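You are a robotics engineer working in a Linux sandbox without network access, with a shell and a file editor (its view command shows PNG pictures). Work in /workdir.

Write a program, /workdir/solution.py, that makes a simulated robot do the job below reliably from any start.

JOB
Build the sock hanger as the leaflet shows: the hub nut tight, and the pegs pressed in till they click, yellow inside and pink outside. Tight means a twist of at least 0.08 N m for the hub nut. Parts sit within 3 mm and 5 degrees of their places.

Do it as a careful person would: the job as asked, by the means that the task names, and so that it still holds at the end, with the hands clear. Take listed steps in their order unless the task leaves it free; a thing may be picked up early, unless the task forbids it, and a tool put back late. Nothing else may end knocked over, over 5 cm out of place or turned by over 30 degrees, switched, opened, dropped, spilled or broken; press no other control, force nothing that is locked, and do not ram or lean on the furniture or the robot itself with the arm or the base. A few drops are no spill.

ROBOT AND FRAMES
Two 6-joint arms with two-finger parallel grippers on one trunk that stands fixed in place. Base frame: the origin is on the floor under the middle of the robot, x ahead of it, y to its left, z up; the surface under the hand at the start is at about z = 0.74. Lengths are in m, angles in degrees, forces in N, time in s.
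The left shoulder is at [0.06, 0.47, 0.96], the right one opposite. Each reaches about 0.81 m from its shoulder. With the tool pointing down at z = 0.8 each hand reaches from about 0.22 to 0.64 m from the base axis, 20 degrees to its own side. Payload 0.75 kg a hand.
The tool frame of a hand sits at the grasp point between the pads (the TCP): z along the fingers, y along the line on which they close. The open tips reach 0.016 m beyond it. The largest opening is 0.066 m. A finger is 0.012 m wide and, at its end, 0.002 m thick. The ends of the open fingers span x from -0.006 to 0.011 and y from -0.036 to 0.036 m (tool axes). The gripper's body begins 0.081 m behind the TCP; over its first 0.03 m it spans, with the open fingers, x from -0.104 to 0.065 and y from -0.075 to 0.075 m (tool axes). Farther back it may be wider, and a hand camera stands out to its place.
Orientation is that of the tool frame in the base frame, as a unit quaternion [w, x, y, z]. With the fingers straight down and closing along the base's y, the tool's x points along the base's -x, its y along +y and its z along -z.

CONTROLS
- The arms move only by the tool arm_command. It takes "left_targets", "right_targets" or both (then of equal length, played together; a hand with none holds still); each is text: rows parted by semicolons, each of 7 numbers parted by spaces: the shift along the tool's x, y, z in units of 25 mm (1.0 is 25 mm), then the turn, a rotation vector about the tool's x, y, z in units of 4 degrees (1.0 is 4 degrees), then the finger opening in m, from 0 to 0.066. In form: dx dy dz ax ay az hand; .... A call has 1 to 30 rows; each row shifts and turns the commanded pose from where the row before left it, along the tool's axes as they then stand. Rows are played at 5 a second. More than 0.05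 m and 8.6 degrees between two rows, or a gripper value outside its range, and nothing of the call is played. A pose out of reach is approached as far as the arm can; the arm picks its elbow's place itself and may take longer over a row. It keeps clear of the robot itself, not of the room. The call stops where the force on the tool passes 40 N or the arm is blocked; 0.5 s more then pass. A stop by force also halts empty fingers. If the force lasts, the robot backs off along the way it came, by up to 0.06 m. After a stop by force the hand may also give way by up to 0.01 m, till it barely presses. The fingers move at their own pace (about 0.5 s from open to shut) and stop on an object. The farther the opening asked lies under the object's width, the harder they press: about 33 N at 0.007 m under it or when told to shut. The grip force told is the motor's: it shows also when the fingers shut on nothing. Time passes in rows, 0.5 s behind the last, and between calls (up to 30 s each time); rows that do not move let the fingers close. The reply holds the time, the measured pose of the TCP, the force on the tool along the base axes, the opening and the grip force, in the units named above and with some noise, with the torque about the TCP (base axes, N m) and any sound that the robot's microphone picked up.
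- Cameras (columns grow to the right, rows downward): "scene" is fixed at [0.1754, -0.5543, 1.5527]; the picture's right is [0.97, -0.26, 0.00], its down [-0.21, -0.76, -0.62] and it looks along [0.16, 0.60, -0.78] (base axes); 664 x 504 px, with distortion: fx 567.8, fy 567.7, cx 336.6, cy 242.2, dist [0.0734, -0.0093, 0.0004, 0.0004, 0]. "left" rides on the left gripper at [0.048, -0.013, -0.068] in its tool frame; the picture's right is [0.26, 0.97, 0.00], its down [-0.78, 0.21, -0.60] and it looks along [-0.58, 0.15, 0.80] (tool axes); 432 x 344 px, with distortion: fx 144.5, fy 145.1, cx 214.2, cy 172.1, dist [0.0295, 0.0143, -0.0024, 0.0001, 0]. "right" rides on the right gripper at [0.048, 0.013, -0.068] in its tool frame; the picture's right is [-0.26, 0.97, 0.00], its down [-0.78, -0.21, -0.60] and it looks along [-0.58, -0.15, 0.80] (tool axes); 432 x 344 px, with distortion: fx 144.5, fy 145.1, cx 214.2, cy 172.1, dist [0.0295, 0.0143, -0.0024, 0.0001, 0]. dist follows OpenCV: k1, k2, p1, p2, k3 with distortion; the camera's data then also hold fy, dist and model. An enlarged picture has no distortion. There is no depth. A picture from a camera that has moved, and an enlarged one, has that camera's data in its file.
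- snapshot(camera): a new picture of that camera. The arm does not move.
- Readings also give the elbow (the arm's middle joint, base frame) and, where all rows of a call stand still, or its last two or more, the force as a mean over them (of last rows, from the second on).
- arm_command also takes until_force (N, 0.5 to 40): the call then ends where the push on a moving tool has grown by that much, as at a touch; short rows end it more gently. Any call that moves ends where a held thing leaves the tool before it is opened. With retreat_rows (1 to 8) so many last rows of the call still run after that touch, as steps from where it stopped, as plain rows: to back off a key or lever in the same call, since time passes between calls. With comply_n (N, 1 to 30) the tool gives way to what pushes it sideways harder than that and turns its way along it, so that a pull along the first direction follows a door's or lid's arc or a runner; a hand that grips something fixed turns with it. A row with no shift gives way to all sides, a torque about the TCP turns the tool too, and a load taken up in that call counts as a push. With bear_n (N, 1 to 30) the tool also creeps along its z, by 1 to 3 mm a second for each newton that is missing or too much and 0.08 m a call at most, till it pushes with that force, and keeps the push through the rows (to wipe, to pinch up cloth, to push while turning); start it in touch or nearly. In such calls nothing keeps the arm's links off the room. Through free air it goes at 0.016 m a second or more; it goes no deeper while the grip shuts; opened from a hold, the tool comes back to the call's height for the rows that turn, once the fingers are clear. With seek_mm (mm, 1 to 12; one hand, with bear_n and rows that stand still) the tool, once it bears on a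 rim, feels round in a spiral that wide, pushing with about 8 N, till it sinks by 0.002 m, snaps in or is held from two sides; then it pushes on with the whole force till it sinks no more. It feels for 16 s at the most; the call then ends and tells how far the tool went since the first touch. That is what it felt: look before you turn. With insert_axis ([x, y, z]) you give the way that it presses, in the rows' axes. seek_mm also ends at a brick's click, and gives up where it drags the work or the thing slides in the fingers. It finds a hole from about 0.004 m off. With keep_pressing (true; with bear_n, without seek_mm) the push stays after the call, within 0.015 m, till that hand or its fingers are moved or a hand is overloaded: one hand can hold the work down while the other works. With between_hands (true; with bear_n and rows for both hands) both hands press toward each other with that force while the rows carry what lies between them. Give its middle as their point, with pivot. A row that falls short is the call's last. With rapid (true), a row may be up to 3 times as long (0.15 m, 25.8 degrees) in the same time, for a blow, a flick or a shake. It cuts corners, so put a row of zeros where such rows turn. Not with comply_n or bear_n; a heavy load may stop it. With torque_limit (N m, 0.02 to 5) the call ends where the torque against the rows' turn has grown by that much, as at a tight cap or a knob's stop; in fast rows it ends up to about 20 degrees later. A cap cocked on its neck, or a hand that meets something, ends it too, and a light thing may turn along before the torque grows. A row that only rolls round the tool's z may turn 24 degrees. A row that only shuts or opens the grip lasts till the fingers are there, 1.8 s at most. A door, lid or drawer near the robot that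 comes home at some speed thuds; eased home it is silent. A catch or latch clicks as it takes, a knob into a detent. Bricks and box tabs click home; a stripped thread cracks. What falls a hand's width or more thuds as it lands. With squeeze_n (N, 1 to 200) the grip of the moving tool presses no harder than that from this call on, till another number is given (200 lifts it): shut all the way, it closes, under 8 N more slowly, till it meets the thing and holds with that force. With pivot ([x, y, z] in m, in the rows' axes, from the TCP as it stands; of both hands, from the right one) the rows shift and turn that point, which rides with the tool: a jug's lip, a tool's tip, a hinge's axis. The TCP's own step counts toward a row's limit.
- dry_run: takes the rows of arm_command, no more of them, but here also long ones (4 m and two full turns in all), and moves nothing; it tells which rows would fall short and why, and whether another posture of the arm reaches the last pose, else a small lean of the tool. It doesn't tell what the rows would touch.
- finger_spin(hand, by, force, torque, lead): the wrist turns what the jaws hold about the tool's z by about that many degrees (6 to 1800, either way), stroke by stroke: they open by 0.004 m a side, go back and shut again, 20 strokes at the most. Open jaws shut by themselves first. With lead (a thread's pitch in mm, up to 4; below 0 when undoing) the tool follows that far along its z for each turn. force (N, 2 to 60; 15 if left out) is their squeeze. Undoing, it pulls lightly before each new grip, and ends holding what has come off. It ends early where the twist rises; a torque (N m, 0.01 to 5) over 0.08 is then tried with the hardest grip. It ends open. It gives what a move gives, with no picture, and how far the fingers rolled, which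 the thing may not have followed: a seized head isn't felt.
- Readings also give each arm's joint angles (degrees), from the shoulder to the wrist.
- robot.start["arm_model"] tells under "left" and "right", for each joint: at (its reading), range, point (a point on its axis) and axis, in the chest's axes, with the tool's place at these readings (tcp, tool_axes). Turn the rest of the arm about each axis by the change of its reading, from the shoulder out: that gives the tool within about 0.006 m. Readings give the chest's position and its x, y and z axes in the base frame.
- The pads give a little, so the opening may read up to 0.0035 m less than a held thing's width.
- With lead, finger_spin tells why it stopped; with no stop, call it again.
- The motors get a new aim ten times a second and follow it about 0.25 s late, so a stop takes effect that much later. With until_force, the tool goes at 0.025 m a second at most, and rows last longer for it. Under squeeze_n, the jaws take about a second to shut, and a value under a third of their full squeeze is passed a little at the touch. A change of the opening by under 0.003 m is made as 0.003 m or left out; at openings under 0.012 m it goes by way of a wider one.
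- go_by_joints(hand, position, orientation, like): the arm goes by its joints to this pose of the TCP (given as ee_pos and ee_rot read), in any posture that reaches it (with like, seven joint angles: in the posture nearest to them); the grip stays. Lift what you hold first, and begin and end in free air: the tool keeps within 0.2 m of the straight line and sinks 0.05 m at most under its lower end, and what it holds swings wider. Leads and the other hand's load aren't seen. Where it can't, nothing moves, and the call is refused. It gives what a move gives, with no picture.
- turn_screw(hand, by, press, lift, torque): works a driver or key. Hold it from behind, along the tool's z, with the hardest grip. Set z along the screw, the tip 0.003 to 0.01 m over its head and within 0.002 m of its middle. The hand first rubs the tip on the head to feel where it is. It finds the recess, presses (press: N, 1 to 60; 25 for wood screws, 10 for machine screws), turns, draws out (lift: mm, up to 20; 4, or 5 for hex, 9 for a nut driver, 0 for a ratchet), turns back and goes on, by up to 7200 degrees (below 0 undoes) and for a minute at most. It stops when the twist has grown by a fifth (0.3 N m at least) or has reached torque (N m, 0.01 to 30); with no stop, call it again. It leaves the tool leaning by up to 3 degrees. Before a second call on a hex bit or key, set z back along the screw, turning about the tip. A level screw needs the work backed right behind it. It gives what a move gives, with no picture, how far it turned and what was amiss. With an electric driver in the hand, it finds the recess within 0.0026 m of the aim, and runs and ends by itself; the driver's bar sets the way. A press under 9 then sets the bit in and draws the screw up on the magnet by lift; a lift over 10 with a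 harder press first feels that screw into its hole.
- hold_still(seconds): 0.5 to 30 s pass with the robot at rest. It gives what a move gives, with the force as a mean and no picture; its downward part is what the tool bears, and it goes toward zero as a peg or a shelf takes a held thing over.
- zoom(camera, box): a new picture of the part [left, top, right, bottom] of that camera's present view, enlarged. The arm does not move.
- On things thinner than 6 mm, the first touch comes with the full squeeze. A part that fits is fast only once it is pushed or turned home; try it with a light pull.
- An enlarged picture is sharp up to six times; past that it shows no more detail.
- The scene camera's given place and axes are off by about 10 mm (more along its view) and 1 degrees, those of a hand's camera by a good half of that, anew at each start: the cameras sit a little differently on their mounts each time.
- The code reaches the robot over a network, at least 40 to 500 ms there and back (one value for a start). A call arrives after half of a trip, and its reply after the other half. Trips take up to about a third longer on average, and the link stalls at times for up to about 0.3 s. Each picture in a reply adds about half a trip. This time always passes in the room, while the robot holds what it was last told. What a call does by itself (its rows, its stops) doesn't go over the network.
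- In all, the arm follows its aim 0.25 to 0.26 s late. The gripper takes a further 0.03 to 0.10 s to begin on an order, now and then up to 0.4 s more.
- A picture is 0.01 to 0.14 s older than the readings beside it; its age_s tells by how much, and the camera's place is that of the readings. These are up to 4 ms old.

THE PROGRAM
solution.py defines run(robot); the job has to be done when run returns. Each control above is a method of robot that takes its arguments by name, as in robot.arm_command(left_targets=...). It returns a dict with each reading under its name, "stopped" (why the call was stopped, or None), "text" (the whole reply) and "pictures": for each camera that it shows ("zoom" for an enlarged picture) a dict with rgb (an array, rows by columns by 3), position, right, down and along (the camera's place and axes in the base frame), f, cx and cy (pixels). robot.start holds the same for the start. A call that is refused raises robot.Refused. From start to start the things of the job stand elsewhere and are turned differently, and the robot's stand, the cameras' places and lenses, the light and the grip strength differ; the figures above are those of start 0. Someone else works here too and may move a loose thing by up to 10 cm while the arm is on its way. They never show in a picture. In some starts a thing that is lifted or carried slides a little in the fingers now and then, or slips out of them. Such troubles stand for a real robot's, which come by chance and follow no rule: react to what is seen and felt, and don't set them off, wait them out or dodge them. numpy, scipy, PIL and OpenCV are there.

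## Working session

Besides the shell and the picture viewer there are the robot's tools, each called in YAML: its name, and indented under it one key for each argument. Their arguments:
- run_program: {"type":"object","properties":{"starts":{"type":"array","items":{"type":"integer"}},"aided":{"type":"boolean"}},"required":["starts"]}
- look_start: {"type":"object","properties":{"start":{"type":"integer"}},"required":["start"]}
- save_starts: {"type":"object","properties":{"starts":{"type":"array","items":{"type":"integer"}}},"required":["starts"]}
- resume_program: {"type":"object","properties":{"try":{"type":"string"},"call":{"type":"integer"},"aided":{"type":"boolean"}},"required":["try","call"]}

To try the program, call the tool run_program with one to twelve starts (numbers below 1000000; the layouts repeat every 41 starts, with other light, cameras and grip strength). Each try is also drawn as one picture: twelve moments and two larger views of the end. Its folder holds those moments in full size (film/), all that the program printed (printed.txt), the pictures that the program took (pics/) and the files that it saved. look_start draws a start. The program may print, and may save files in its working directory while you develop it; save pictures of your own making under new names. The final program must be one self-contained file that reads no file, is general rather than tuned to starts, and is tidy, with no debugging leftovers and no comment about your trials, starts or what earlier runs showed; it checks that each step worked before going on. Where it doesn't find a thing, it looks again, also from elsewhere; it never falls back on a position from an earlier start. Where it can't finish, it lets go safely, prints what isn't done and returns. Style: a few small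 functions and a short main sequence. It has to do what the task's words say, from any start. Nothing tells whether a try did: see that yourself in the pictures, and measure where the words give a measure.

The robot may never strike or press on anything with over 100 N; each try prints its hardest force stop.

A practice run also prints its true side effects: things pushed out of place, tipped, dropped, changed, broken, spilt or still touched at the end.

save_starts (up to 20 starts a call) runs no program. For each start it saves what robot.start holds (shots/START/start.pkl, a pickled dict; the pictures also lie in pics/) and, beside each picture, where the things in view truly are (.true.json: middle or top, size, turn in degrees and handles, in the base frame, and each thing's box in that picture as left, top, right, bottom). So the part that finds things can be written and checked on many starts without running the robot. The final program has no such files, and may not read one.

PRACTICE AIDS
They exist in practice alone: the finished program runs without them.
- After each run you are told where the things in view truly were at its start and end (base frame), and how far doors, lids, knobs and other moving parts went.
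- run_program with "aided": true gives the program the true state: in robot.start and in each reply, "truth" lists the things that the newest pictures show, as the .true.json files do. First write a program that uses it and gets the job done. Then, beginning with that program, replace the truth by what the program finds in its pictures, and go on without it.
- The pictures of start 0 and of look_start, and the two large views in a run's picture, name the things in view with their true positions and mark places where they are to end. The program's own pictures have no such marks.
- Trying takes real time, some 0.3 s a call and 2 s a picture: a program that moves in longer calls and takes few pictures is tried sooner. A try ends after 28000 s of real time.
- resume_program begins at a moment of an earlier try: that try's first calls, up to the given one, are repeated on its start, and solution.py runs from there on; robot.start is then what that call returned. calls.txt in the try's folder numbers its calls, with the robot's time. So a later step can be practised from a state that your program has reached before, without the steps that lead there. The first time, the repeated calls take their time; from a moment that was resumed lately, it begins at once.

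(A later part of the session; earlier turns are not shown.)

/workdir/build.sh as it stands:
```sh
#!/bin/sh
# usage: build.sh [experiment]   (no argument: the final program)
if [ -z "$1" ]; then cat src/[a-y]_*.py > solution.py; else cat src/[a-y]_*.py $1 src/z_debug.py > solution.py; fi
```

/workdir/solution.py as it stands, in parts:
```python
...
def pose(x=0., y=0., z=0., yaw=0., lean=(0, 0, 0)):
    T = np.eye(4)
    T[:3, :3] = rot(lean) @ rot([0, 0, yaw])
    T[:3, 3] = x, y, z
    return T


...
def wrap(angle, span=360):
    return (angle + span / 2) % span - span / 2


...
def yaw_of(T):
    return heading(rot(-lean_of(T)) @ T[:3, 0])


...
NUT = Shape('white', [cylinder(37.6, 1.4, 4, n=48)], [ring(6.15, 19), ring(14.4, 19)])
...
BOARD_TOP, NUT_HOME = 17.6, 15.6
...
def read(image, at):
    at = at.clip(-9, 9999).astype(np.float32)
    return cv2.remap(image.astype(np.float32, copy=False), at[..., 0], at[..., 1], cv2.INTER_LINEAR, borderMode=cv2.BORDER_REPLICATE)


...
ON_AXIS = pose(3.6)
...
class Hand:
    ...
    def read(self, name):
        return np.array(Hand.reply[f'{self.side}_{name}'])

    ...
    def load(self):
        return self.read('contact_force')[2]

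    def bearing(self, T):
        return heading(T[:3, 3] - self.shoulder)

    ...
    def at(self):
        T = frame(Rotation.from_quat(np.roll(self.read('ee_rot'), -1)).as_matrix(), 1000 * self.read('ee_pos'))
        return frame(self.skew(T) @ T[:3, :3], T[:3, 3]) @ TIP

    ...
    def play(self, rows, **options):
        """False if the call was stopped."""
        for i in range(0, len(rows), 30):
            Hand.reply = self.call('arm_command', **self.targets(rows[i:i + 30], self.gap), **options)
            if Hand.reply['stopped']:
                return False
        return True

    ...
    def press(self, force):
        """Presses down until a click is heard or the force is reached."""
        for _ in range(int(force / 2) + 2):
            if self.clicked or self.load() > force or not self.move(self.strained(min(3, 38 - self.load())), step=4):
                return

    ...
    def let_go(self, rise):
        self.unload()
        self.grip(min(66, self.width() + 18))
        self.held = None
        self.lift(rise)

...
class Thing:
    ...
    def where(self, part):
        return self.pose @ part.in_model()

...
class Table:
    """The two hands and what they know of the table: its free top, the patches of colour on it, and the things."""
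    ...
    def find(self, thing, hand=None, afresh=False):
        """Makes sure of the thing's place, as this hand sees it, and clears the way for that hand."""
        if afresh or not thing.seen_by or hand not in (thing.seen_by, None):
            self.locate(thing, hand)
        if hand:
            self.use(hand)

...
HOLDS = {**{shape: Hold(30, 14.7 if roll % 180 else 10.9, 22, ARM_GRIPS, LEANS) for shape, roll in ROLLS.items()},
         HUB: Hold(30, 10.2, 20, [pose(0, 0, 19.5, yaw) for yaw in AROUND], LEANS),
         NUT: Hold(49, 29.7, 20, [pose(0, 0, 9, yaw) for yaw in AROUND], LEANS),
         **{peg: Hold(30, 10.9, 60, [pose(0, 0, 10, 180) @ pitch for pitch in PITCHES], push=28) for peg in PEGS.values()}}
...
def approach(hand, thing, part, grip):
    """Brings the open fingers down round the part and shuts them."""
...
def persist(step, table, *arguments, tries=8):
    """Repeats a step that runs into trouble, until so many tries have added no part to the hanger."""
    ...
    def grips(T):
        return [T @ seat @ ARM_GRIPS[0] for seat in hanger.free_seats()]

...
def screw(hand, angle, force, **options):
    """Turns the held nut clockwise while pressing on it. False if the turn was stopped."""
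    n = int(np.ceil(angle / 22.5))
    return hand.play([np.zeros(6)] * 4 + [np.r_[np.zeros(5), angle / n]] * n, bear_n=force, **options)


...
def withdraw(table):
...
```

```bash
cd /workdir; ls runs | tail -20; grep -v '^   >>' runs/049_start31/log.txt | cut -c1-200 | head -120; grep -h PROBE runs/048*/log.txt; grep -n '== tighten_nut' runs/048*/log.txt
```

```text
046_start25
046_start29
046_start3
046_start4
046_start7
046_start8
047_start4
048_start23
048_start28
048_start31
048_start35
048_start36
048_start39
048_start42
048_start45
048_start54
048_start57
048_start60
048_start67
049_start31
== seat_arm call 199 t285
 inspect hub f3 t292 [553.  332.5] True q0.81 left [552.9 332.1 740.7] -21 [0.1]
 inspect arm f21 t310 [571.5 408.7] True q0.91 left [564.1 402.5 751.7] 64 (180, array([-10.9,   0.4]), 0)
   follow left arm f22 True q0.90 [ 0.8 -1.9  1.9  0. ]
  hover f23 t326 left arm q0.92 lean 0 stretch 503 off [-1.1 -1.4 -6.3]
  take f23 t333 left arm [542.  355.7 762. ] q0.92 gap 10.9 lean 0 [ 0.5 -1.6  0.3]
  set_down f23 t342 [ 3.9  0.1 -1.1 -0.4 -0.5 -0.5] F2
  roll_over f23 t350 []
an arm was not lying on its feet; trying again
== seat_arm call 241 t350
 inspect hub f26 t358 [552.9 332.1] True q0.84 left [553.  331.9 741.4] -21 [-0.2]
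 inspect arm f36 t374 [459.7 258. ] True q0.93 left [449.1 219.3 740.4] -125 (0, array([0., 0.]), 0)
   follow left arm f37 True q0.79 [-0.5  0.5 -2.1  0.2]
  hover f38 t388 left arm q0.82 lean 0 stretch 469 off [ 0.2  0.2 -0.9]
  take f38 t396 left arm [480.5 264.7 738.7] q0.82 gap 10.9 lean 0 [-0.1  0.5  1.4]
   follow left hub f39 True q0.80 [ 2.4  0.1 -0.8  0.1]
  compare f41 t406 [-9.5 -3.7 67.7] q0.91 0.85 F0 [-0.2  4.2  0.7]
  compare f43 t411 [ 4.9 -3.9 25.8] q0.92 0.85 F2 [-0.3  4.2  1.4]
  compare f45 t415 [-0.5 -0.   6.5] q0.91 0.87 F2 [-0.4  4.2  1.5]
  compare f47 t419 [-0.6  0.4 -0.7] q0.84 0.84 F5 [-0.4  3.4  0.9]
 inspect hub f50 t434 [554.  334.3] True q0.85 left [553.6 332.9 742. ] -21 [-0.2 -0. ]
  leave f50 t434 q0.85 part 0.90 teal False [ 0.  0.  0.  0.  0. -0.]
== seat_arm call 301 t434
 inspect arm f60 t451 [431.5 340.5] True q0.94 left [421.3 363.9 741.1] 119 (0, array([0., 0.]), 0)
   follow left arm f61 True q0.82 [ 0.2 -1.  -1.6  0.4]
  hover f62 t467 left arm q0.83 lean 0 stretch 398 off [ 0.7 -0.1 -0.3]
a part slipped out of the fingers; trying again
== seat_arm call 331 t475
 inspect hub f65 t484 [553.6 332.9] True q0.85 left [553.2 332.3 741.7] -21 [-0.3  0. ]
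 inspect arm f75 t501 [432.3 342.5] True q0.95 left [423.3 362.6 740.8] 121 (0, array([0., 0.]), 0)
   follow left arm f76 True q0.88 [-0.3 -1.3 -1.2  0.4]
  hover f77 t518 left arm q0.88 lean 0 stretch 400 off [ 0.8  0.3 -0.3]
  take f77 t526 left arm [452.7 316.1 739.5] q0.88 gap 10.9 lean 0 [1.  0.6 0.4]
   follow left hub f78 True q0.86 [-0.1 -0.8 -0.4  0.4]
  compare f81 t538 [-1.4 -0.7 66.9] q0.72 0.82 F2 [1.6 3.3 1.5]
  compare f83 t543 [-4.3  1.2 25.3] q0.85 0.78 F2 [1.  2.2 3.4]
  compare f85 t548 [-0.3  0.   5.6] q0.88 0.86 F2 [1.  2.7 3.7]
  compare f87 t551 [-0.2  0.1 -0.5] q0.91 0.84 F5 [0.9 3.  3.8]
 inspect hub f90 t569 [553.5 333.5] True q0.84 left [553.2 331.9 740.6] -21 [-0.3  0.2  0.3]
  leave f90 t569 q0.84 part 0.89 teal False [ 0.  -0.   0.   0.   0.   0.3]
== seat_arm call 394 t569
 inspect arm f100 t585 [556.2 198.5] True q0.93 left [568.2 174.3 740.4] -75 (0, array([0., 0.]), 0)
   plan None calls 0 cpu 0.0 [553.7 227.4] (25, 999)
   follow left arm f101 True q0.88 [-0.9  1.2 -0.   0.1]
  hover f102 t600 left arm q0.88 lean 8 stretch 552 off [-1.5  0.1  1.3]
  take f102 t608 left arm [554.2 228.2 740.3] q0.88 gap 10.9 lean 8 [-1.6 -0.5 -1. ]
  set_down f102 t614 [-0.5  0.1 -0.2  0.1 -0.2 -0.1] F9
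  put f102 t621 [447.4 232.5 740.4] -30 height 48
 inspect arm f112 t626 [495. 205.] True q0.88 left [495.4 201.9 740.2] -30 (0, array([0., 0.]), 0)
   follow left arm f113 True q0.85 [0.1 1.3 0.  0.2]
  hover f114 t638 left arm q0.82 lean 0 stretch 501 off [ 1.  0. -1.]
  take f114 t646 left arm [448.2 230.3 740.2] q0.82 gap 10.9 lean 0 [ 0.3 -0.   1.5]
   follow left hub f115 True q0.81 [0.4 0.  0.1 0.4]
  compare f117 t652 [ 4.   4.  67.7] q0.83 0.77 F-0 [ 0.8  1.9 -0.2]
  compare f119 t657 [-3.4  5.5 27. ] q0.87 0.76 F1 [0.7 1.7 0.3]
  compare f121 t662 [-0.2 -0.7  5.4] q0.93 0.78 F1 [0.6 2.1 0.6]
  compare f123 t665 [-0.2 -0.6  0.3] q0.94 0.80 F7 [0.6 2.1 0.5]
 inspect hub f126 t681 [553.1 332.4] True q0.85 left [552.6 331.9 740.3] -21 [0.2 0.4 0.9 0.6]
  leave f126 t681 q0.85 part 0.88 teal False [ 0.  -0.   0.   0.   0.   0.6]
== seat_arm call 477 t681
 inspect arm f136 t698 [646.5 223.8] True q0.94 left [648.6 203.3 740.7] -97 (0, array([0., 0.]), 0)
   plan None calls 0 cpu 0.0 [654.9 258. ] (25, 999)
   follow left arm f137 True q0.87 [-1.2 -0.3  1.2  0.2]
  hover f138 t713 left arm q0.83 lean 24 stretch 558 off [ 0.2 -0.4 -0.3]
  take f138 t719 left arm [653.9 259.4 741.9] q0.83 gap 11.2 lean 24 [-0.5 -0.9  0.2]
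  set_down f138 t728 [-1.7  2.2  2.8  0.6  0.4 -0. ] F15
  put f138 t735 [490.  125.  740.7] 180 height 48
 inspect arm f148 t741 [435. 125.] True q0.93 left [432.8 116.3 740.6] 176 (0, array([0., 0.]), 0)
   follow left arm f149 True q0.87 [-0.7  0.1 -2.6 -0.1]
  hover f150 t757 left arm q0.81 lean 0 stretch 528 off [ 0.5  0.6 -0.3]
  take f150 t765 left arm [487.6 112.4 738.1] q0.81 gap 10.9 lean 0 [-0.2  0.6  1.2]
   follow left hub f151 True q0.86 [ 0.1  1.4  0.4 -0.1]
  compare f153 t773 [ 5.8 -5.8 70.1] q0.81 0.74 F-0 [-0.4  5.9  3.8]
  compare f155 t779 [ 2.   4.3 24.8] q0.90 0.81 F3 [-0.4  5.4  4.2]
  compare f157 t783 [-0.1  0.1  7. ] q0.91 0.85 F2 [-0.5  5.9  4.5]
  compare f159 t786 [ 0.3  0.  -0.3] q0.88 0.84 F4 [-0.5  6.1  4.6]
 inspect hub f162 t800 [554.3 333.4] True q0.84 left [552.6 332.  740.6] -21 [-0.2  0.1  0.5  0.   0.1]
  leave f162 t800 q0.84 part 0.85 teal False [ 0.  -0.   0.   0.   0.   0.1]
== seat_arm call 558 t800
 inspect arm f172 t818 [350.5 -41. ] True q0.91 left [382.8 -47.8 740.9] -24 (180, array([0., 0.]), 0)
   plan None calls 0 cpu 0.0 [332.6 -25.3] (25, 999)
   follow left arm f173 True q0.73 [ 2.1  0.4 -1.3 -0.2]
  hover f174 t834 left arm q0.83 lean 8 stretch 567 off [ 0.2  0.9 -0.8]
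  take f174 t841 left arm [333.8 -24.9 741. ] q0.83 gap 10.9 lean 8 [ 1.7 -1.2  2.1]
  set_down f174 t851 [-1.1 -0.2 -3.9 -0.   0.1 -0. ] F9
  put f174 t857 [375.4  25.8 740.9] 80 height 115
 inspect arm f184 t863 [385.  80.] True q0.92 left [389.   77.1 739.4] 79 (180, array([0., 0.]), 0)
   follow left arm f185 True q0.87 [ 0.8 -0.9  1.3  0.1]
  hover f186 t877 left arm q0.80 lean 0 stretch 529 off [ 0.   0.5 -0.5]
  take f186 t885 left arm [379.8  23.3 739.5] q0.80 gap 10.9 lean 0 [-0.7 -1.4  2. ]
  set_down f186 t896 [-1.2  6.9 -7.7 -0.9 -0.1 -0.4] F11
  roll_over f186 t906 [('hanger arm', array([583., 411., 748.]), 69.0, 0), ('hanger arm', array([472., 320., 748.]), -170.0, 0), ('hanger arm', array([373., -24., 749.]), 98.0, 90), ('hanger arm', arr
an arm was not lying on its feet; trying again
== seat_arm call 628 t906
 inspect hub f189 t916 [552.6 332. ] True q0.83 left [552.8 331.7 740.5] -21 [-0.1  0.2  0.5  0.1  0.1]
 inspect arm f201 t934 [360.5   2.1] True q0.89 left [369.7 -26.  740.2] 98 (90, array([0., 0.]), 0)
   follow left arm f202 True q0.75 [-2.2 -1.2 -0.1 -0.2]
  hover f203 t950 left arm q0.71 lean 0 stretch 567 off [-1.2 -0.3 -0.3]
  take f203 t958 left arm [379.3 -83.4 741.7] q0.71 gap 14.8 lean 0 [-0.5 -0.3  0.6]
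  set_down f203 t968 [ 2.4 -2.5 -1.4 -0.7 -0.4 -0.3] F6
  roll_over f203 t978 [('hanger arm', array([583., 411., 748.]), 69.0, 0), ('hanger arm', array([472., 320., 748.]), -170.0, 0), ('hanger arm', array([389., -34., 748.]), -13.0, 0), ('hanger arm', arr
an arm was not lying on its feet; trying again
== seat_arm call 672 t978
 inspect hub f206 t987 [552.8 331.7] True q0.84 left [552.9 331.6 740.8] -21 [-0.1  0.2  0.5  0.1  0.1]
 inspect arm f216 t1004 [352.6 -35.8] True q0.93 left [386.2 -35.6 740.4] -14 (0, array([0., 0.]), 0)
   plan None calls 0 cpu 0.0 [332.8 -22.5] (25, 999)
   follow left arm f217 True q0.78 [ 1.7  0.3  0.7 -0.3]
  hover f218 t1021 left arm q0.84 lean 8 stretch 561 off [-0.5  1.8 -1.4]
  take f218 t1027 left arm [334.  -22.6 740.8] q0.84 gap 10.9 lean 8 [ 0.9 -2.   1.6]
  set_down f218 t1036 [-2.  -2.3 -3.2 -0.2  0.2  0.2] F9
  put f218 t1042 [375.4  25.8 740.4] 80 height 48
 inspect arm f228 t1049 [385.  80.] True q0.94 left [389.5  74.  740.3] 80 (0, array([0., 0.]), 0)
   follow left arm f229 True q0.83 [ 0.1 -0.6 -1.3 -0.1]
  hover f230 t1065 left arm q0.86 lean 0 stretch 529 off [0.6 1.  0.2]
  take f230 t1072 left arm [380.9  20.4 738.9] q0.86 gap 10.9 lean 0 [1.  1.4 0.7]
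   follow left hub f231 True q0.83 [1.6 2.3 0.1 0. ]
  compare f233 t1079 [ -3.1 -12.4  66.3] q0.81 0.83 F1 [ 1.4  2.7 -0.1]
  compare f235 t1085 [ 4.7  2.4 25. ] q0.87 0.84 F2 [1.2 2.  0.6]
  compare f237 t1089 [-0.2  0.2  5.6] q0.86 0.77 F2 [1.2 2.  0.6]
  compare f239 t1092 [-0.2  0.4 -1. ] q0.84 0.75 F4 [1.2 1.7 0.5]
PROBE undo 2:-15 3:-16 6:-21 8:-19 10:-20 12:-16 14:-13 15:-12 18:-15 20:-14 21:-16 23:-17 25:-18 27:-16 30:-11 32:-11 33:-13 36:-9 38:-10 40:-8 42:-9 43:-17 46:-10 47:-9 hanger turned 4
PROBE undo 1:-26 3:-26 5:-23 7:-24 9:-24 11:-20 13:-24 15:-26 17:-26 19:-19 21:-21 23:-21 25:-20 27:-21 29:-16 31:-15 33:-14 36:-7 37:-17 40:-8 41:-17 44:-11 46:-9 47:-15 hanger turned 4
PROBE undo 1:-6 3:-14 5:-18 7:-18 9:-19 11:-16 13:-27 15:-20 17:-19 19:-18 21:-19 23:-15 25:-16 27:-13 29:-13 31:-15 33:-16 35:-17 37:-17 39:-15 41:-13 44:-10 45:-15 47:-18 hanger turned 2
PROBE undo 2:-19 3:-20 5:-18 7:-18 10:-17 11:-13 13:-14 16:-12 18:-12 20:-17 22:-13 24:-13 26:-12 28:-10 30:-9 32:-7 34:-9 36:-7 38:-8 40:-7 42:-10 44:-8 46:-11 48:-10 hanger turned 5
PROBE undo 1:-17 3:-14 5:-15 7:-13 10:-14 11:-19 13:-10 15:-15 17:-9 20:-11 22:-11 24:-6 26:-9 28:-10 30:-5 32:-7 34:-9 36:-8 38:-9 40:-2 42:-5 44:-7 46:-6 48:-8 hanger turned 4
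PROBE undo 1:-22 3:-25 5:-21 7:-18 9:-20 11:-24 13:-22 15:-19 17:-21 19:-21 21:-20 23:-16 25:-14 27:-22 30:-18 31:-11 34:-12 35:-19 37:-14 39:-13 41:-15 44:-14 45:-17 47:-16 hanger turned 3
PROBE undo 1:-13 3:-14 6:-12 7:-17 9:-15 11:-16 13:-14 15:-14 17:-12 20:-14 22:-14 23:-16 25:-17 28:-5 29:-14 32:-4 33:-13 36:-7 37:-11 40:-3 41:-11 44:2 46:-5 47:-7 hanger turned 5
PROBE undo 1:-19 3:-19 5:-19 7:-19 9:-22 11:-20 13:-21 15:-18 17:-20 19:-20 21:-20 23:-17 25:-20 27:-17 29:-14 31:-8 34:-11 35:-11 37:-15 39:-8 42:-6 44:-6 45:-15 48:-6 hanger turned 4
PROBE undo 1:-21 3:-23 5:-16 7:-23 9:-18 11:-20 14:-18 15:-12 17:-14 19:-17 22:-12 24:-16 26:-11 28:-9 29:-15 32:-10 34:-9 35:-5 37:-10 40:-8 41:-9 43:-14 46:-10 48:-12 hanger turned 5
PROBE undo 1:-22 3:-22 5:-24 7:-21 9:-18 12:-13 13:-22 15:-17 17:-23 19:-19 21:-9 23:-17 25:-15 27:-9 30:-14 31:-13 34:-10 36:-4 37:-13 40:-12 41:-17 43:-7 46:-8 47:-14 hanger turned 5
PROBE undo 2:-10 4:-15 5:-13 7:-15 9:-16 11:-16 13:-21 16:-12 17:-24 20:-14 21:-25 23:-19 25:-21 27:-16 29:-18 32:-13 33:-20 36:-12 37:-24 39:-25 41:-16 43:-20 46:-13 47:-24 hanger turned 45
runs/048_start23/log.txt:100:== tighten_nut call 595 t829
runs/048_start28/log.txt:95:== tighten_nut call 557 t744
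runs/048_start35/log.txt:99:== tighten_nut call 606 t780
runs/048_start36/log.txt:88:== tighten_nut call 511 t884
runs/048_start39/log.txt:108:== tighten_nut call 627 t813
runs/048_start42/log.txt:95:== tighten_nut call 550 t787
runs/048_start45/log.txt:103:== tighten_nut call 589 t764
runs/048_start54/log.txt:94:== tighten_nut call 555 t792
runs/048_start57/log.txt:89:== tighten_nut call 513 t692
runs/048_start60/log.txt:105:== tighten_nut call 631 t1025
runs/048_start67/log.txt:95:== tighten_nut call 556 t884
```

```bash
cd /workdir; cat > dev/e21.py <<'EOF'

def probe(table, way, force, n):
    hand, hanger = table.left, table.hanger
    nut = hanger.handle
    table.find(hanger, hand, afresh=True)
    yaw = hand.bearing(hanger.pose) + 180 + 70 * way - yaw_of(hanger.where(nut))
    approach(hand, hanger, nut, pose(yaw=yaw) @ HOLDS[NUT].grips[0] @ ON_AXIS)
    hand.press(force)
    y0, h0, out = yaw_of(hand.at()), yaw_of(hanger.pose), []
    for k in range(n):
        hand.play([np.r_[np.zeros(5), way * 2.], np.r_[np.zeros(5), way * 2.], np.zeros(6), np.zeros(6)])
        out.append('%.0f:%.0f' % (wrap(yaw_of(hand.at()) - y0), 100 * hand.read('ft_torque')[2]))
    F = hand.load()
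    hand.let_go(30); table.find(hanger, hand, afresh=True)
    print('PROBE', 'tighten' if way > 0 else 'undo', 'F%.0f' % F, ' '.join(out), 'hanger turned %.0f' % wrap(yaw_of(hanger.pose) - h0))

def tight(table, force, **opt):
    hand, hanger = table.left, table.hanger
    nut = hanger.handle
    for _ in range(16):
        table.find(hanger, hand)
        yaw = hand.bearing(hanger.pose) + 180 + 150 - yaw_of(hanger.where(nut))
        approach(hand, hanger, nut, pose(yaw=yaw) @ HOLDS[NUT].grips[0] @ ON_AXIS)
        before, height = yaw_of(hanger.pose), nut.place[2, 3] - NUT_HOME
        p0 = hanger.pose[:2, 3].copy()
        turned = screw(hand, 300, force, **opt)
        hand.let_go(30)
        table.find(hanger, hand, afresh=True)
        print('TIGHT', force, opt, turned, 'height %.1f' % height, 'hub turned %.0f' % wrap(yaw_of(hanger.pose) - before), hanger.pose[:2, 3] - p0)
        if height < 1.2 and (not turned or abs(wrap(yaw_of(hanger.pose) - before)) > 25):
            return

def run(robot):
    table = Table(robot)
    try:
        persist(look_round, table, tries=2)
        persist(place_hub, table)
        persist(start_nut, table)
        tight(table, 14, torque_limit=.12)
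        probe(table, -1, 28, 30)
        tight(table, 24, torque_limit=.2)
        probe(table, -1, 28, 30)
        tight(table, 24, torque_limit=.2)
        probe(table, 1, 30, 32)
        tight(table, 30)
        probe(table, -1, 30, 32)
    except Trouble as trouble:
        print(f'Not finished: {trouble}.')
    withdraw(table)
EOF
cat dev/log.py dev/e21.py > dev/tmp.py; ./build.sh dev/tmp.py; python -c "import ast;ast.parse(open('solution.py').read())"
```

```text
(no output)
```

run_program:
  starts: [57,2,14]
  aided: true

```text
start 57: the program ran to its end; ended at 973 s after 625 calls; force stops 2, the hardest at 42 N; side effects: none; picture: runs/050_start57/film.png
truly, at the start (base frame, m): hanger hub middle [0.494, 0.154, 0.755], turned -13.0 degrees; hanger arm middle [0.23, 0.358, 0.748], turned -106.0 degrees; hanger arm middle [0.309, 0.311, 0.748], turned -85.0 degrees; hanger arm middle [0.432, 0.396, 0.748], turned 10.0 degrees; hanger arm middle [0.513, 0.315, 0.748], turned -26.0 degrees; hanger arm middle [0.6, 0.45, 0.748], turned -16.0 degrees; hanger arm middle [0.321, 0.147, 0.748], turned -113.0 degrees; yellow hanger peg middle [0.4, -0.175, 0.783], turned 28.0 degrees; pink hanger peg middle [0.443, -0.256, 0.783], turned 28.0 degrees; yellow hanger peg middle [0.312, -0.222, 0.783], turned 28.0 degrees; pink hanger peg middle [0.355, -0.303, 0.783], turned 28.0 degrees; yellow hanger peg middle [0.333, -0.263, 0.783], turned 28.0 degrees; pink hanger peg middle [0.334, -0.158, 0.783], turned 28.0 degrees; yellow hanger peg middle [0.378, -0.239, 0.783], turned 28.0 degrees; pink hanger peg middle [0.399, -0.28, 0.783], turned 28.0 degrees; yellow hanger peg middle [0.29, -0.181, 0.783], turned 28.0 degrees
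truly, at the end (base frame, m): hanger hub middle [0.572, 0.141, 0.755], turned -79.0 degrees; hanger arm middle [0.23, 0.358, 0.748], turned -106.0 degrees; hanger arm middle [0.309, 0.311, 0.748], turned -85.0 degrees; hanger arm middle [0.432, 0.396, 0.748], turned 10.0 degrees; hanger arm middle [0.515, 0.317, 0.748], turned -21.0 degrees; hanger arm middle [0.6, 0.45, 0.748], turned -16.0 degrees; hanger arm middle [0.321, 0.147, 0.748], turned -113.0 degrees; yellow hanger peg middle [0.4, -0.175, 0.783], turned 28.0 degrees; pink hanger peg middle [0.443, -0.256, 0.783], turned 28.0 degrees; yellow hanger peg middle [0.312, -0.222, 0.783], turned 28.0 degrees; pink hanger peg middle [0.355, -0.303, 0.783], turned 28.0 degrees; yellow hanger peg middle [0.333, -0.263, 0.783], turned 28.0 degrees; pink hanger peg middle [0.334, -0.158, 0.783], turned 28.0 degrees; yellow hanger peg middle [0.378, -0.239, 0.783], turned 28.0 degrees; pink hanger peg middle [0.399, -0.28, 0.783], turned 28.0 degrees; yellow hanger peg middle [0.29, -0.181, 0.783], turned 28.0 degrees
TIGHT 14 {'torque_limit': 0.12} True height 4.4 hub turned -3 [ 4.7 -0. ]
TIGHT 14 {'torque_limit': 0.12} True height 3.2 hub turned -6 [ 6.3 -1.4]
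TIGHT 14 {'torque_limit': 0.12} True height 1.9 hub turned -5 [ 6.4 -1.1]
TIGHT 14 {'torque_limit': 0.12} False height 0.7 hub turned -59 [ 3.5 -3.7]
PROBE undo F28 3:-12 7:-20 11:-19 15:-14 19:-17 23:-11 27:-5 31:-5 35:-6 39:-3 44:-4 47:-5 51:-7 56:-3 59:-2 63:-4 67:-4 71:-9 76:-7 79:-6 83:-1 87:-6 92:-6 95:-10 100:-12 104:-9 107:-9 112:-5 115:-9 120:-8 hanger turned 1
TIGHT 24 {'torque_limit': 0.2} False height -0.2 hub turned -131 [11.  -9.4]
PROBE undo F28 4:-15 8:-10 12:-15 16:-13 20:-12 24:-11 28:-9 32:-10 36:-8 40:-10 44:-8 48:-6 52:-6 56:-9 60:-7 64:-8 68:-5 72:-6 76:-7 80:-8 84:-6 88:-7 92:-8 96:-9 100:-11 104:-7 108:-7 112:-9 116:-9 120:-6 hanger turned 3
TIGHT 24 {'torque_limit': 0.2} False height -0.2 hub turned -103 [  0.1 -18.1]
PROBE tighten F0 -3:54 -6:46 -10:59 -14:57 -18:48 -22:51 -26:53 -30:54 -31:-9 -34:3 -38:0 -42:6 -46:6 -50:2 -54:10 -58:9 -62:7 -66:12 -70:10 -74:10 -78:11 -81:10 -86:4 -90:7 -93:10 -98:11 -102:11 -106:8 -110:10 -114:13 -118:8 -122:6 hanger turned -121
TIGHT 30 {} True height -0.6 hub turned 65 [14.8 -9.2]
PROBE undo F1 3:-11 8:-3 12:-3 16:-10 20:-5 24:-2 28:-8 32:-10 35:-9 40:-10 44:-7 48:-5 51:-10 56:-7 60:-7 64:-8 68:-9 71:-6 76:-12 80:-7 84:-8 88:-7 92:-10 96:-4 99:-7 104:-7 108:-5 111:-6 116:-5 120:-6 124:-6 128:-6 hanger turned 129
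cpu 61 frames 120 pictures 109

start 2: the program ran to its end; ended at 1103 s after 667 calls; force stops 0; side effects: none; picture: runs/050_start2/film.png
truly, at the start (base frame, m): hanger hub middle [0.406, 0.101, 0.755], turned -62.0 degrees; hanger arm middle [0.307, 0.436, 0.748], turned -72.0 degrees; hanger arm middle [0.317, 0.255, 0.748], turned 163.0 degrees; hanger arm middle [0.408, 0.38, 0.748], turned -76.0 degrees; hanger arm middle [0.543, 0.231, 0.748], turned -12.0 degrees; hanger arm middle [0.486, 0.501, 0.748], turned 91.0 degrees; hanger arm middle [0.513, 0.351, 0.748], turned -85.0 degrees; yellow hanger peg middle [0.495, -0.141, 0.783], turned 5.0 degrees; pink hanger peg middle [0.503, -0.233, 0.783], turned 5.0 degrees; yellow hanger peg middle [0.396, -0.149, 0.783], turned 5.0 degrees; pink hanger peg middle [0.403, -0.241, 0.783], turned 5.0 degrees; yellow hanger peg middle [0.399, -0.195, 0.783], turned 5.0 degrees; pink hanger peg middle [0.442, -0.099, 0.783], turned 5.0 degrees; yellow hanger peg middle [0.449, -0.191, 0.783], turned 5.0 degrees; pink hanger peg middle [0.453, -0.237, 0.783], turned 5.0 degrees; yellow hanger peg middle [0.392, -0.103, 0.783], turned 5.0 degrees
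truly, at the end (base frame, m): hanger hub middle [0.384, -0.04, 0.755], turned 165.0 degrees; hanger arm middle [0.307, 0.436, 0.748], turned -72.0 degrees; hanger arm middle [0.317, 0.255, 0.748], turned 163.0 degrees; hanger arm middle [0.408, 0.38, 0.748], turned -76.0 degrees; hanger arm middle [0.543, 0.231, 0.748], turned -12.0 degrees; hanger arm middle [0.486, 0.501, 0.748], turned 91.0 degrees; hanger arm middle [0.513, 0.351, 0.748], turned -85.0 degrees; yellow hanger peg middle [0.493, -0.202, 0.783], turned 4.0 degrees; pink hanger peg middle [0.5, -0.294, 0.783], turned 4.0 degrees; yellow hanger peg middle [0.394, -0.209, 0.783], turned 4.0 degrees; pink hanger peg middle [0.4, -0.301, 0.783], turned 4.0 degrees; yellow hanger peg middle [0.397, -0.255, 0.783], turned 4.0 degrees; pink hanger peg middle [0.44, -0.16, 0.783], turned 4.0 degrees; yellow hanger peg middle [0.447, -0.252, 0.783], turned 5.0 degrees; pink hanger peg middle [0.45, -0.298, 0.783], turned 5.0 degrees; yellow hanger peg middle [0.391, -0.163, 0.783], turned 4.0 degrees
TIGHT 14 {'torque_limit': 0.12} True height 3.9 hub turned -2 [ 3.1 -2.4]
TIGHT 14 {'torque_limit': 0.12} True height 2.7 hub turned -0 [ 4.6 -1.4]
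TIGHT 14 {'torque_limit': 0.12} True height 1.6 hub turned -2 [ 2.2 -2.7]
TIGHT 14 {'torque_limit': 0.12} False height 0.2 hub turned -83 [ 2.4 -6. ]
PROBE undo F36 4:-22 7:-20 11:-15 15:-15 19:-16 24:-19 28:-13 31:-17 35:-19 39:-15 43:-20 47:-16 52:-11 55:-15 60:-11 63:-16 68:-11 71:-22 75:-15 80:-15 84:-13 87:-18 91:-17 96:-13 99:-18 104:-20 107:-19 111:-11 116:-8 119:-14 hanger turned 3
TIGHT 24 {'torque_limit': 0.2} True height -0.3 hub turned 175 [  8.3 -11.5]
PROBE undo F34 3:-17 7:-31 11:-21 15:-20 19:-21 23:-15 27:-13 32:-8 35:-18 39:-17 43:-18 47:-13 51:-9 55:-13 59:-19 63:-13 67:-16 71:-14 75:-15 79:-12 83:-18 87:-14 91:-17 95:-13 99:-19 103:-21 107:-19 111:-18 115:-20 119:-17 hanger turned 1
TIGHT 24 {'torque_limit': 0.2} False height -0.1 hub turned -144 [  5.4 -10.2]
PROBE tighten F38 -3:52 -6:53 -10:51 -14:57 -18:62 -22:71 -26:45 -30:50 -35:55 -39:45 -43:47 -46:40 -50:43 -54:51 -59:40 -62:43 -66:51 -70:43 -75:40 -78:42 -83:39 -87:40 -90:36 -94:39 -99:40 -102:39 -106:38 -111:38 -115:37 -119:34 -123:34 -126:39 hanger turned -125
TIGHT 30 {} True height -0.9 hub turned 60 [  7.8 -20.6]
PROBE undo F37 3:-21 7:-20 11:-19 15:-21 19:-22 23:-17 28:-14 31:-14 35:-15 39:-13 43:-10 47:-13 52:-10 55:-13 60:-14 63:-9 67:-17 71:-11 75:-16 79:-15 84:-16 88:-13 92:-13 95:-13 100:-9 104:-19 107:-15 111:-14 116:-19 119:-14 123:-14 127:-14 hanger turned 4
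cpu 50 frames 120 pictures 114

start 14: the program ran to its end; ended at 1621 s after 1076 calls; force stops 0; side effects: none; picture: runs/050_start14/film.png
truly, at the start (base frame, m): hanger hub middle [0.437, -0.045, 0.755], turned 179.0 degrees; hanger arm middle [0.286, 0.308, 0.748], turned -102.0 degrees; hanger arm middle [0.347, 0.357, 0.748], turned -103.0 degrees; hanger arm middle [0.497, 0.137, 0.748], turned -112.0 degrees; hanger arm middle [0.447, 0.315, 0.748], turned -86.0 degrees; hanger arm middle [0.54, 0.325, 0.748], turned 118.0 degrees; hanger arm middle [0.313, 0.043, 0.748], turned 134.0 degrees; yellow hanger peg middle [0.353, -0.26, 0.783], turned -11.0 degrees; pink hanger peg middle [0.336, -0.351, 0.783], turned -11.0 degrees; yellow hanger peg middle [0.255, -0.242, 0.783], turned -11.0 degrees; pink hanger peg middle [0.237, -0.332, 0.783], turned -11.0 degrees; yellow hanger peg middle [0.246, -0.287, 0.783], turned -11.0 degrees; pink hanger peg middle [0.313, -0.206, 0.783], turned -11.0 degrees; yellow hanger peg middle [0.295, -0.296, 0.783], turned -11.0 degrees; pink hanger peg middle [0.287, -0.341, 0.783], turned -11.0 degrees; yellow hanger peg middle [0.263, -0.196, 0.783], turned -11.0 degrees
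truly, at the end (base frame, m): hanger hub middle [0.321, 0.163, 0.755], turned 103.0 degrees; hanger arm middle [0.286, 0.308, 0.748], turned -102.0 degrees; hanger arm middle [0.347, 0.357, 0.748], turned -103.0 degrees; hanger arm middle [0.497, 0.137, 0.748], turned -112.0 degrees; hanger arm middle [0.447, 0.315, 0.748], turned -86.0 degrees; hanger arm middle [0.54, 0.325, 0.748], turned 118.0 degrees; hanger arm middle [0.316, 0.052, 0.748], turned 134.0 degrees; yellow hanger peg middle [0.353, -0.26, 0.783], turned -11.0 degrees; pink hanger peg middle [0.336, -0.351, 0.783], turned -11.0 degrees; yellow hanger peg middle [0.255, -0.242, 0.783], turned -11.0 degrees; pink hanger peg middle [0.237, -0.332, 0.783], turned -11.0 degrees; yellow hanger peg middle [0.246, -0.287, 0.783], turned -11.0 degrees; pink hanger peg middle [0.313, -0.206, 0.783], turned -11.0 degrees; yellow hanger peg middle [0.295, -0.296, 0.783], turned -11.0 degrees; pink hanger peg middle [0.287, -0.341, 0.783], turned -11.0 degrees; yellow hanger peg middle [0.263, -0.196, 0.783], turned -11.0 degrees
fingers left [ 5.5 -7.2  7.9  0.   0.1  0.4] f2
fingers right [-0.4 -1.8  0.1 -0.2 -0.3 -0.4] f4
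the nut is not to be seen; trying again
the nut is not to be seen; trying again
the nut is not to be seen; trying again
the nut is not to be seen; trying again
the nut is not to be seen; trying again
the nut is not to be seen; trying again
the nut is not to be seen; trying again
Not finished: the nut is not to be seen.
cpu 59 frames 257 pictures 316
```

```bash
cd /workdir; grep -v '^   >>' runs/050_start14/log.txt | cut -c1-200 | head -70; grep -h -A2 ' screw' runs/048*/log.txt | grep -v follow | grep -B1 -A2 False | cut -c1-160 | head -80
```

```text
fingers left [ 5.5 -7.2  7.9  0.   0.1  0.4] f2
fingers right [-0.4 -1.8  0.1 -0.2 -0.3 -0.4] f4
 inspect hub f7 t59 [435. -15.] True q0.78 left [435.3  -0.9 740.1] -93 
 inspect peg board f12 t100 [ 325. -225.] True q0.88 right [ 301.4 -274.5  741.9] 166 
 inspect nut f17 t140 [ 575. -560.] True q0.78 right [ 516.8 -423.3  741.8] 1 
tilts [array([-2.4, -0.9,  0. ]), array([-0.9, -1.8, -0. ])]
   follow left hub f19 True q0.81 [-1.9  2.3 -0.1  0.1]
  hover f20 t167 left hub q0.84 lean 16 stretch 553 off [-3.4 -0.3  2. ]
  take f20 t174 left hub [436.9   1.2 739.8] q0.84 gap 10.1 lean 16 [-2.2 -2.1 -2.5]
  set_down f20 t181 [-0.8  0.6  1.7  0.2 -0.1  0.4] F20
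  put f20 t189 [360.  175.  740.1] -170 height 48
 inspect hub f23 t196 [360. 175.] True q0.74 left [367.2 170.9 741.4] -170 
== start_nut call 150 t206
   plan None calls 0 cpu 0.0 [ 516.8 -423.3] (25, 999)
   follow right nut f24 True q0.96 [-0.1  2.  -1.4  0.9]
  hover f25 t223 right nut q0.92 lean 0 stretch 474 off [ 0.3 -0.9 -0. ]
  take f25 t231 right nut [ 515.8 -421.6  740.4] q0.92 gap 29.3 lean 0 [-0.2 -0.6  0.3]
  set_down f25 t240 [-5.8 -5.  13.5 -1.3  0.8  0.2] F15
  put f25 t247 [300.   20.  741.8] 170 height 115
 inspect nut f27 t257 [300.  20.] False q0.42 
 inspect nut f29 t290 [320.  40.] False q0.39 
 inspect nut f31 t298 [ 605. -560.] False q0.25 
 inspect nut f33 t302 [ 710. -400.] False q0.44 
 inspect nut f35 t306 [ 580. -490.] False q0.41 
 inspect nut f37 t342 [315.  35.] False q0.39 
 inspect nut f39 t350 [ 477.5 -300. ] False q0.20 
 inspect nut f41 t353 [ 485. -445.] False q0.30 
 inspect nut f43 t357 [ 570. -535.] False q0.27 
 inspect nut f45 t390 [300.  25.] False q0.42 
 inspect nut f47 t398 [ 565.  -562.5] False q0.24 
 inspect nut f49 t403 [ 470. -180.] False q0.25 
 inspect nut f51 t410 [305. 590.] False q0.27 
the nut is not to be seen; trying again
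== start_nut call 280 t410
 inspect hub f54 t418 [367.2 170.9] True q0.76 left [366.4 171.5 741.1] -170 
 inspect nut f56 t421 [300.  20.] False q0.44 
 inspect nut f58 t456 [300.  25.] False q0.25 
 inspect nut f60 t464 [ 610. -565.] False q0.17 
 inspect nut f62 t468 [ 710. -395.] False q0.42 
 inspect nut f64 t472 [545. -45.] False q0.39 
 inspect nut f66 t510 [312.5  35. ] False q0.40 
 inspect nut f68 t518 [ 470. -290.] False q0.24 
 inspect nut f70 t522 [ 570. -530.] False q0.29 
 inspect nut f72 t526 [ 495. -530.] False q0.21 
 inspect nut f74 t558 [295.  25.] False q0.44 
 inspect nut f76 t567 [ 725. -395.] False q0.48 
 inspect nut f78 t574 [345. 595.] False q0.24 
 inspect nut f80 t581 [ 585. -570.] False q0.23 
the nut is not to be seen; trying again
== start_nut call 393 t581
 inspect hub f83 t592 [366.4 171.5] True q0.77 left [367.1 171.8 741.1] -170 
 inspect nut f85 t597 [300.  20.] False q0.26 
 inspect nut f87 t630 [300.  25.] False q0.44 
 inspect nut f89 t638 [ 612.5 -565. ] False q0.17 
 inspect nut f91 t644 [540. -45.] False q0.38 
 inspect nut f93 t654 [635. 215.] False q0.29 
 inspect nut f95 t688 [315.   37.5] False q0.38 
 inspect nut f97 t696 [ 475. -300.] False q0.22 
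 inspect nut f99 t700 [ 570.  -527.5] False q0.30 
 inspect nut f101 t704 [ 482.5 -445. ] False q0.27 
 inspect nut f103 t736 [300.  20.] False q0.40 
 inspect nut f105 t745 [ 595. -260.] False q0.25 
 inspect nut f107 t749 [ 565. -565.] False q0.22 
 inspect nut f109 t754 [ 380. -190.] False q0.28 
the nut is not to be seen; trying again
== start_nut call 508 t754
 inspect hub f112 t764 [367.1 171.8] True q0.76 left [366.6 171.5 741. ] -170 
 inspect nut f114 t768 [300.  20.] False q0.45 
 inspect nut f116 t800 [320.  40.] False q0.41 
 inspect nut f118 t808 [ 610. -560.] False q0.29 
 inspect hub f217 t829 [492.4 225. ] True q0.83 left [495.4 225.7 739.3] -91 [1.1 5.9 5.9 3.2 2.1 2.1]
  leave f217 t829 q0.83 part 0.74 white False [ 0.   0.  10.2 -0.  -0.   0. ]
--
  screw f219 t853 True 300 roll -150 z 771.5 10.0
--
--
  screw f249 t1110 False 300 roll -149 z 762.3 -12.0
 inspect hub f252 t1125 [532.5 200.7] True q0.78 left [540.2 198.2 739.4] -168 [14.4 14.5 14.4 14.4 14.5 14.4]
  choose_site f252 t1125 right [410.  70. 748.]
--
 inspect hub f208 t744 [390.6 120.3] True q0.89 left [396.1 120.3 739.3] -163 [4.8 5.2 0.9 0.5 4.6 3.2]
  leave f208 t744 q0.89 part 0.90 white False [ 0.   0.  10.6 -0.   0.   0. ]
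--
  screw f210 t768 True 300 roll -149 z 772.2 6.0
--
--
  screw f240 t1020 False 300 roll -113 z 762.0 -13.0
 inspect hub f243 t1035 [417.9  88.3] True q0.87 left [422.   85.5 738.8] 155 [6.2 6.2 6.2 6.  6.4 6.3]
  choose_site f243 t1035 right [360.  50. 748.]
--
 inspect hub f225 t780 [349.  231.4] True q0.75 left [347.8 228.  740.7] -102 [ 2.2 -0.5 -0.3 -2.1 -2.6 -2.2]
  leave f225 t780 q0.75 part 0.69 white False [-0.   0.  10.8 -0.   0.   0. ]
--
  screw f227 t802 True 300 roll -149 z 773.3 1.0
--
--
  screw f257 t1043 False 300 roll -99 z 765.6 -9.0
 inspect hub f260 t1059 [366.6 204. ] True q0.70 left [368.6 197.9 741. ] -145 [5.  4.6 5.  5.4 4.9 5.3]
  choose_site f260 t1059 right [355.  80. 748.]
--
 inspect hub f185 t884 [390.1 116.4] True q0.84 left [389.4 113.  739.2] 174 [7.  5.3 8.3 4.8 7.4 3.2]
  leave f185 t884 q0.84 part 0.81 white False [ 0.   0.  10.9 -0.   0.   0. ]
--
  screw f187 t910 True 300 roll -150 z 772.6 7.000000000000001
--
--
  screw f217 t1209 False 300 roll -105 z 765.1 -12.0
 inspect hub f220 t1227 [417.1  83.5] True q0.80 left [417.7  73.1 738.8] 131 [8.1 8.2 8.2 8.3 8.4 8.3]
  choose_site f220 t1227 right [385.  35. 748.]
--
 inspect hub f237 t813 [438.5 170. ] True q0.83 left [436.3 171.2 739.8] -94 [6.8 5.9 4.7 2.9 4.1 4.2]
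  leave f237 t813 q0.83 part 0.84 white False [ 0.   0.   9.5 -0.   0.  -0. ]
--
  screw f239 t838 True 300 roll -150 z 771.7 8.0
--
--
  screw f269 t1079 False 300 roll -92 z 763.0 -9.0
 inspect hub f272 t1094 [463.7 142.1] True q0.86 left [470.5 139.9 740.5] -129 [4.6 5.2 6.  5.7 6.7 6.4]
  choose_site f272 t1094 right [355.  70. 748.]
--
 inspect hub f196 t787 [320.  129.2] True q0.84 left [317.3 128.4 741.8] -6 [1.1 1.7 0.9 1.3 0.9 0.5]
  leave f196 t787 q0.84 part 0.68 white False [ 0.   0.  10.8 -0.   0.  -0. ]
--
  screw f198 t810 True 300 roll -149 z 772.5 5.0
--
--
  screw f228 t1061 False 300 roll -129 z 766.0 -12.0
 inspect hub f231 t1078 [337.9 104.9] True q0.86 left [338.6 100.9 740.9] -69 [5.3 5.6 5.5 5.5 5.5 5.3]
  choose_site f231 t1078 right [355. -85. 748.]
--
 inspect hub f218 t764 [354.1  70.4] True q0.81 left [356.3  68.8 739.2] -49 [-1.9  5.4  1.1  4.3  5.4  3.6]
  leave f218 t764 q0.81 part 0.90 white False [ 0.  -0.  10.4  0.  -0.   0. ]
--
  screw f220 t787 True 300 roll -150 z 770.8 10.0
--
--
  screw f250 t1032 False 300 roll -95 z 762.0 -10.0
 inspect hub f253 t1047 [372.9  36.7] True q0.84 left [374.6  30.9 738.8] -92 [5.3 4.1 5.2 4.6 4.1 4.5]
  choose_site f253 t1047 right [360.  15. 748.]
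--
 inspect hub f208 t792 [470.4 301.4] True q0.82 left [468.3 294.5 740.9] -27 [-3.2 -2.2 -0.1 -1.  -0.4 -0.9]
  leave f208 t792 q0.82 part 0.86 white False [-0.   0.  10.6 -0.  -0.  -0. ]
--
  screw f210 t816 True 300 roll -150 z 772.8 8.0
--
--
  screw f240 t1081 False 300 roll -90 z 764.3 -13.0
 inspect hub f243 t1098 [504.5 282.9] True q0.84 left [506.6 275.3 740.8] -45 [-5.8  6.1  7.9  6.8  7.8  7.5]
  choose_site f243 t1098 right [410.  50. 748.]
--
```

View /workdir/runs/050_start14/film.png

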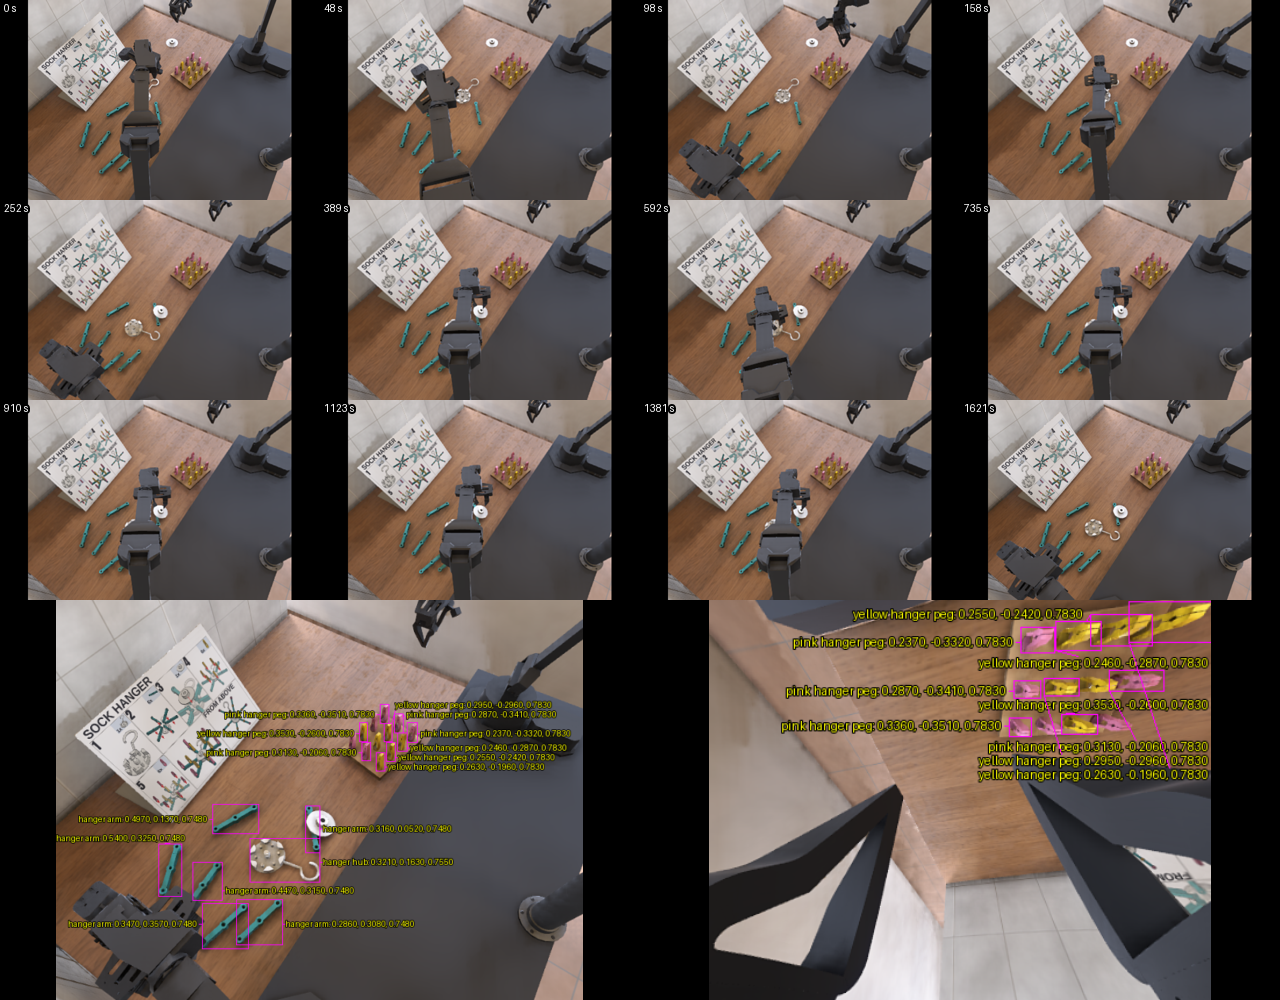

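```bash
cd /workdir; for f in runs/0[34]*/log.txt; do grep -v '^   ' $f | grep -B2 'slipped out' | grep -v '^--' | cut -c1-70 | awk -v f=$f '{a[NR%3]=$0} /slipped/{print f, "|", a[(NR+2)%3]}'; done | sed 's/runs\///; s/\/log.txt//' | sort -u | head -80; grep -h 'left the\|leaves\|slid\|thud' runs/04[68]*/log.txt | cut -c1-260 | head -40
```

```text
034_start0 |   take f87 t614 left arm [297.4 224.3 737.3] q0.65 gap 12.2 lean 0 [-2
034_start0 |  inspect arm f47 t369 [387.6 174.6] True q0.70 left [383.5 169.  736.8
035_start0 |   hover f19 t168 left hub q0.83 lean 0 stretch 547 off [ 0.4 -1.  -0.7
035_start24 |   take f27 t204 left arm [277.8  70.1 741.4] q0.83 gap 10.8 lean 0 [ 0
035_start27 |   hover f349 t2411 left hub q0.75 lean 24 stretch 494 off [-0.  -0.3  
035_start27 |   hover f584 t4409 left hub q0.79 lean 0 stretch 440 off [-0.5  0.6  1
035_start27 |   hover f591 t4463 left hub q0.82 lean 0 stretch 445 off [0.3 0.4 0.8]
035_start27 |   take f312 t2089 left hub [296.4 -71.4 755.6] q0.78 gap 29.4 lean 8 [
035_start27 |   take f325 t2179 left hub [295.7 -65.4 755.7] q0.72 gap 30.2 lean 8 [
035_start27 |   take f337 t2299 left hub [277.8 -75.8 755.2] q0.70 gap 30.2 lean 8 [
035_start33 |   take f203 t1259 left hub [325.6 168.4 759.3] q0.80 gap 30.0 lean 0 [
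035_start38 |   hover f23 t244 left hub q0.80 lean 32 stretch 562 off [-1.4  0.3  0.
035_start38 |   take f14 t158 right hub [ 555.2 -164.5  741.5] q0.81 gap 10.2 lean 8
041_start29 |   take f137 t898 left arm [309.6   4.5 741.1] q0.79 gap 11.0 lean 0 [ 
046_start29 |   take f202 t836 right arm [457.4 -19.9 744.4] q0.89 gap 12.0 lean 24 
048_start31 |   hover f148 t508 left arm q0.85 lean 8 stretch 552 off [-0.7  0.6  0.
048_start31 |   take f53 t280 left arm [585.1 430.2 740.1] q0.89 gap 10.9 lean 0 [-0
048_start39 |   hover f210 t683 right nut q0.92 lean 8 stretch 559 off [-0.2  0.3  0
048_start39 |   hover f308 t1334 left hub q0.75 lean 0 stretch 513 off [0.1 0.7 1.1]
048_start39 |   hover f32 t193 left arm q0.91 lean 0 stretch 436 off [ 0.3 -0.6 -0. 
049_start31 |   hover f62 t467 left arm q0.83 lean 0 stretch 398 off [ 0.7 -0.1 -0.3
   >> 837.8 ['stopped in row 1 (right hand): the held thing left the tool; the commanded pose is now the measured one']
   >> 1818.8 ['heard: thud']
   >> 283.8 ['stopped in row 16 (left hand): the held thing left the tool; the commanded pose is now the measured one']
   >> 514.8 ['stopped in row 3 (left hand): the held thing left the tool; the commanded pose is now the measured one']
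   >> 200.6 ['stopped in row 3 (left hand): the held thing left the tool; the commanded pose is now the measured one']
   >> 689.2 ['stopped in row 3 (right hand): the held thing left the tool; the commanded pose is now the measured one']
   >> 1340.6 ['stopped in row 4 (left hand): the held thing left the tool; the commanded pose is now the measured one']
```

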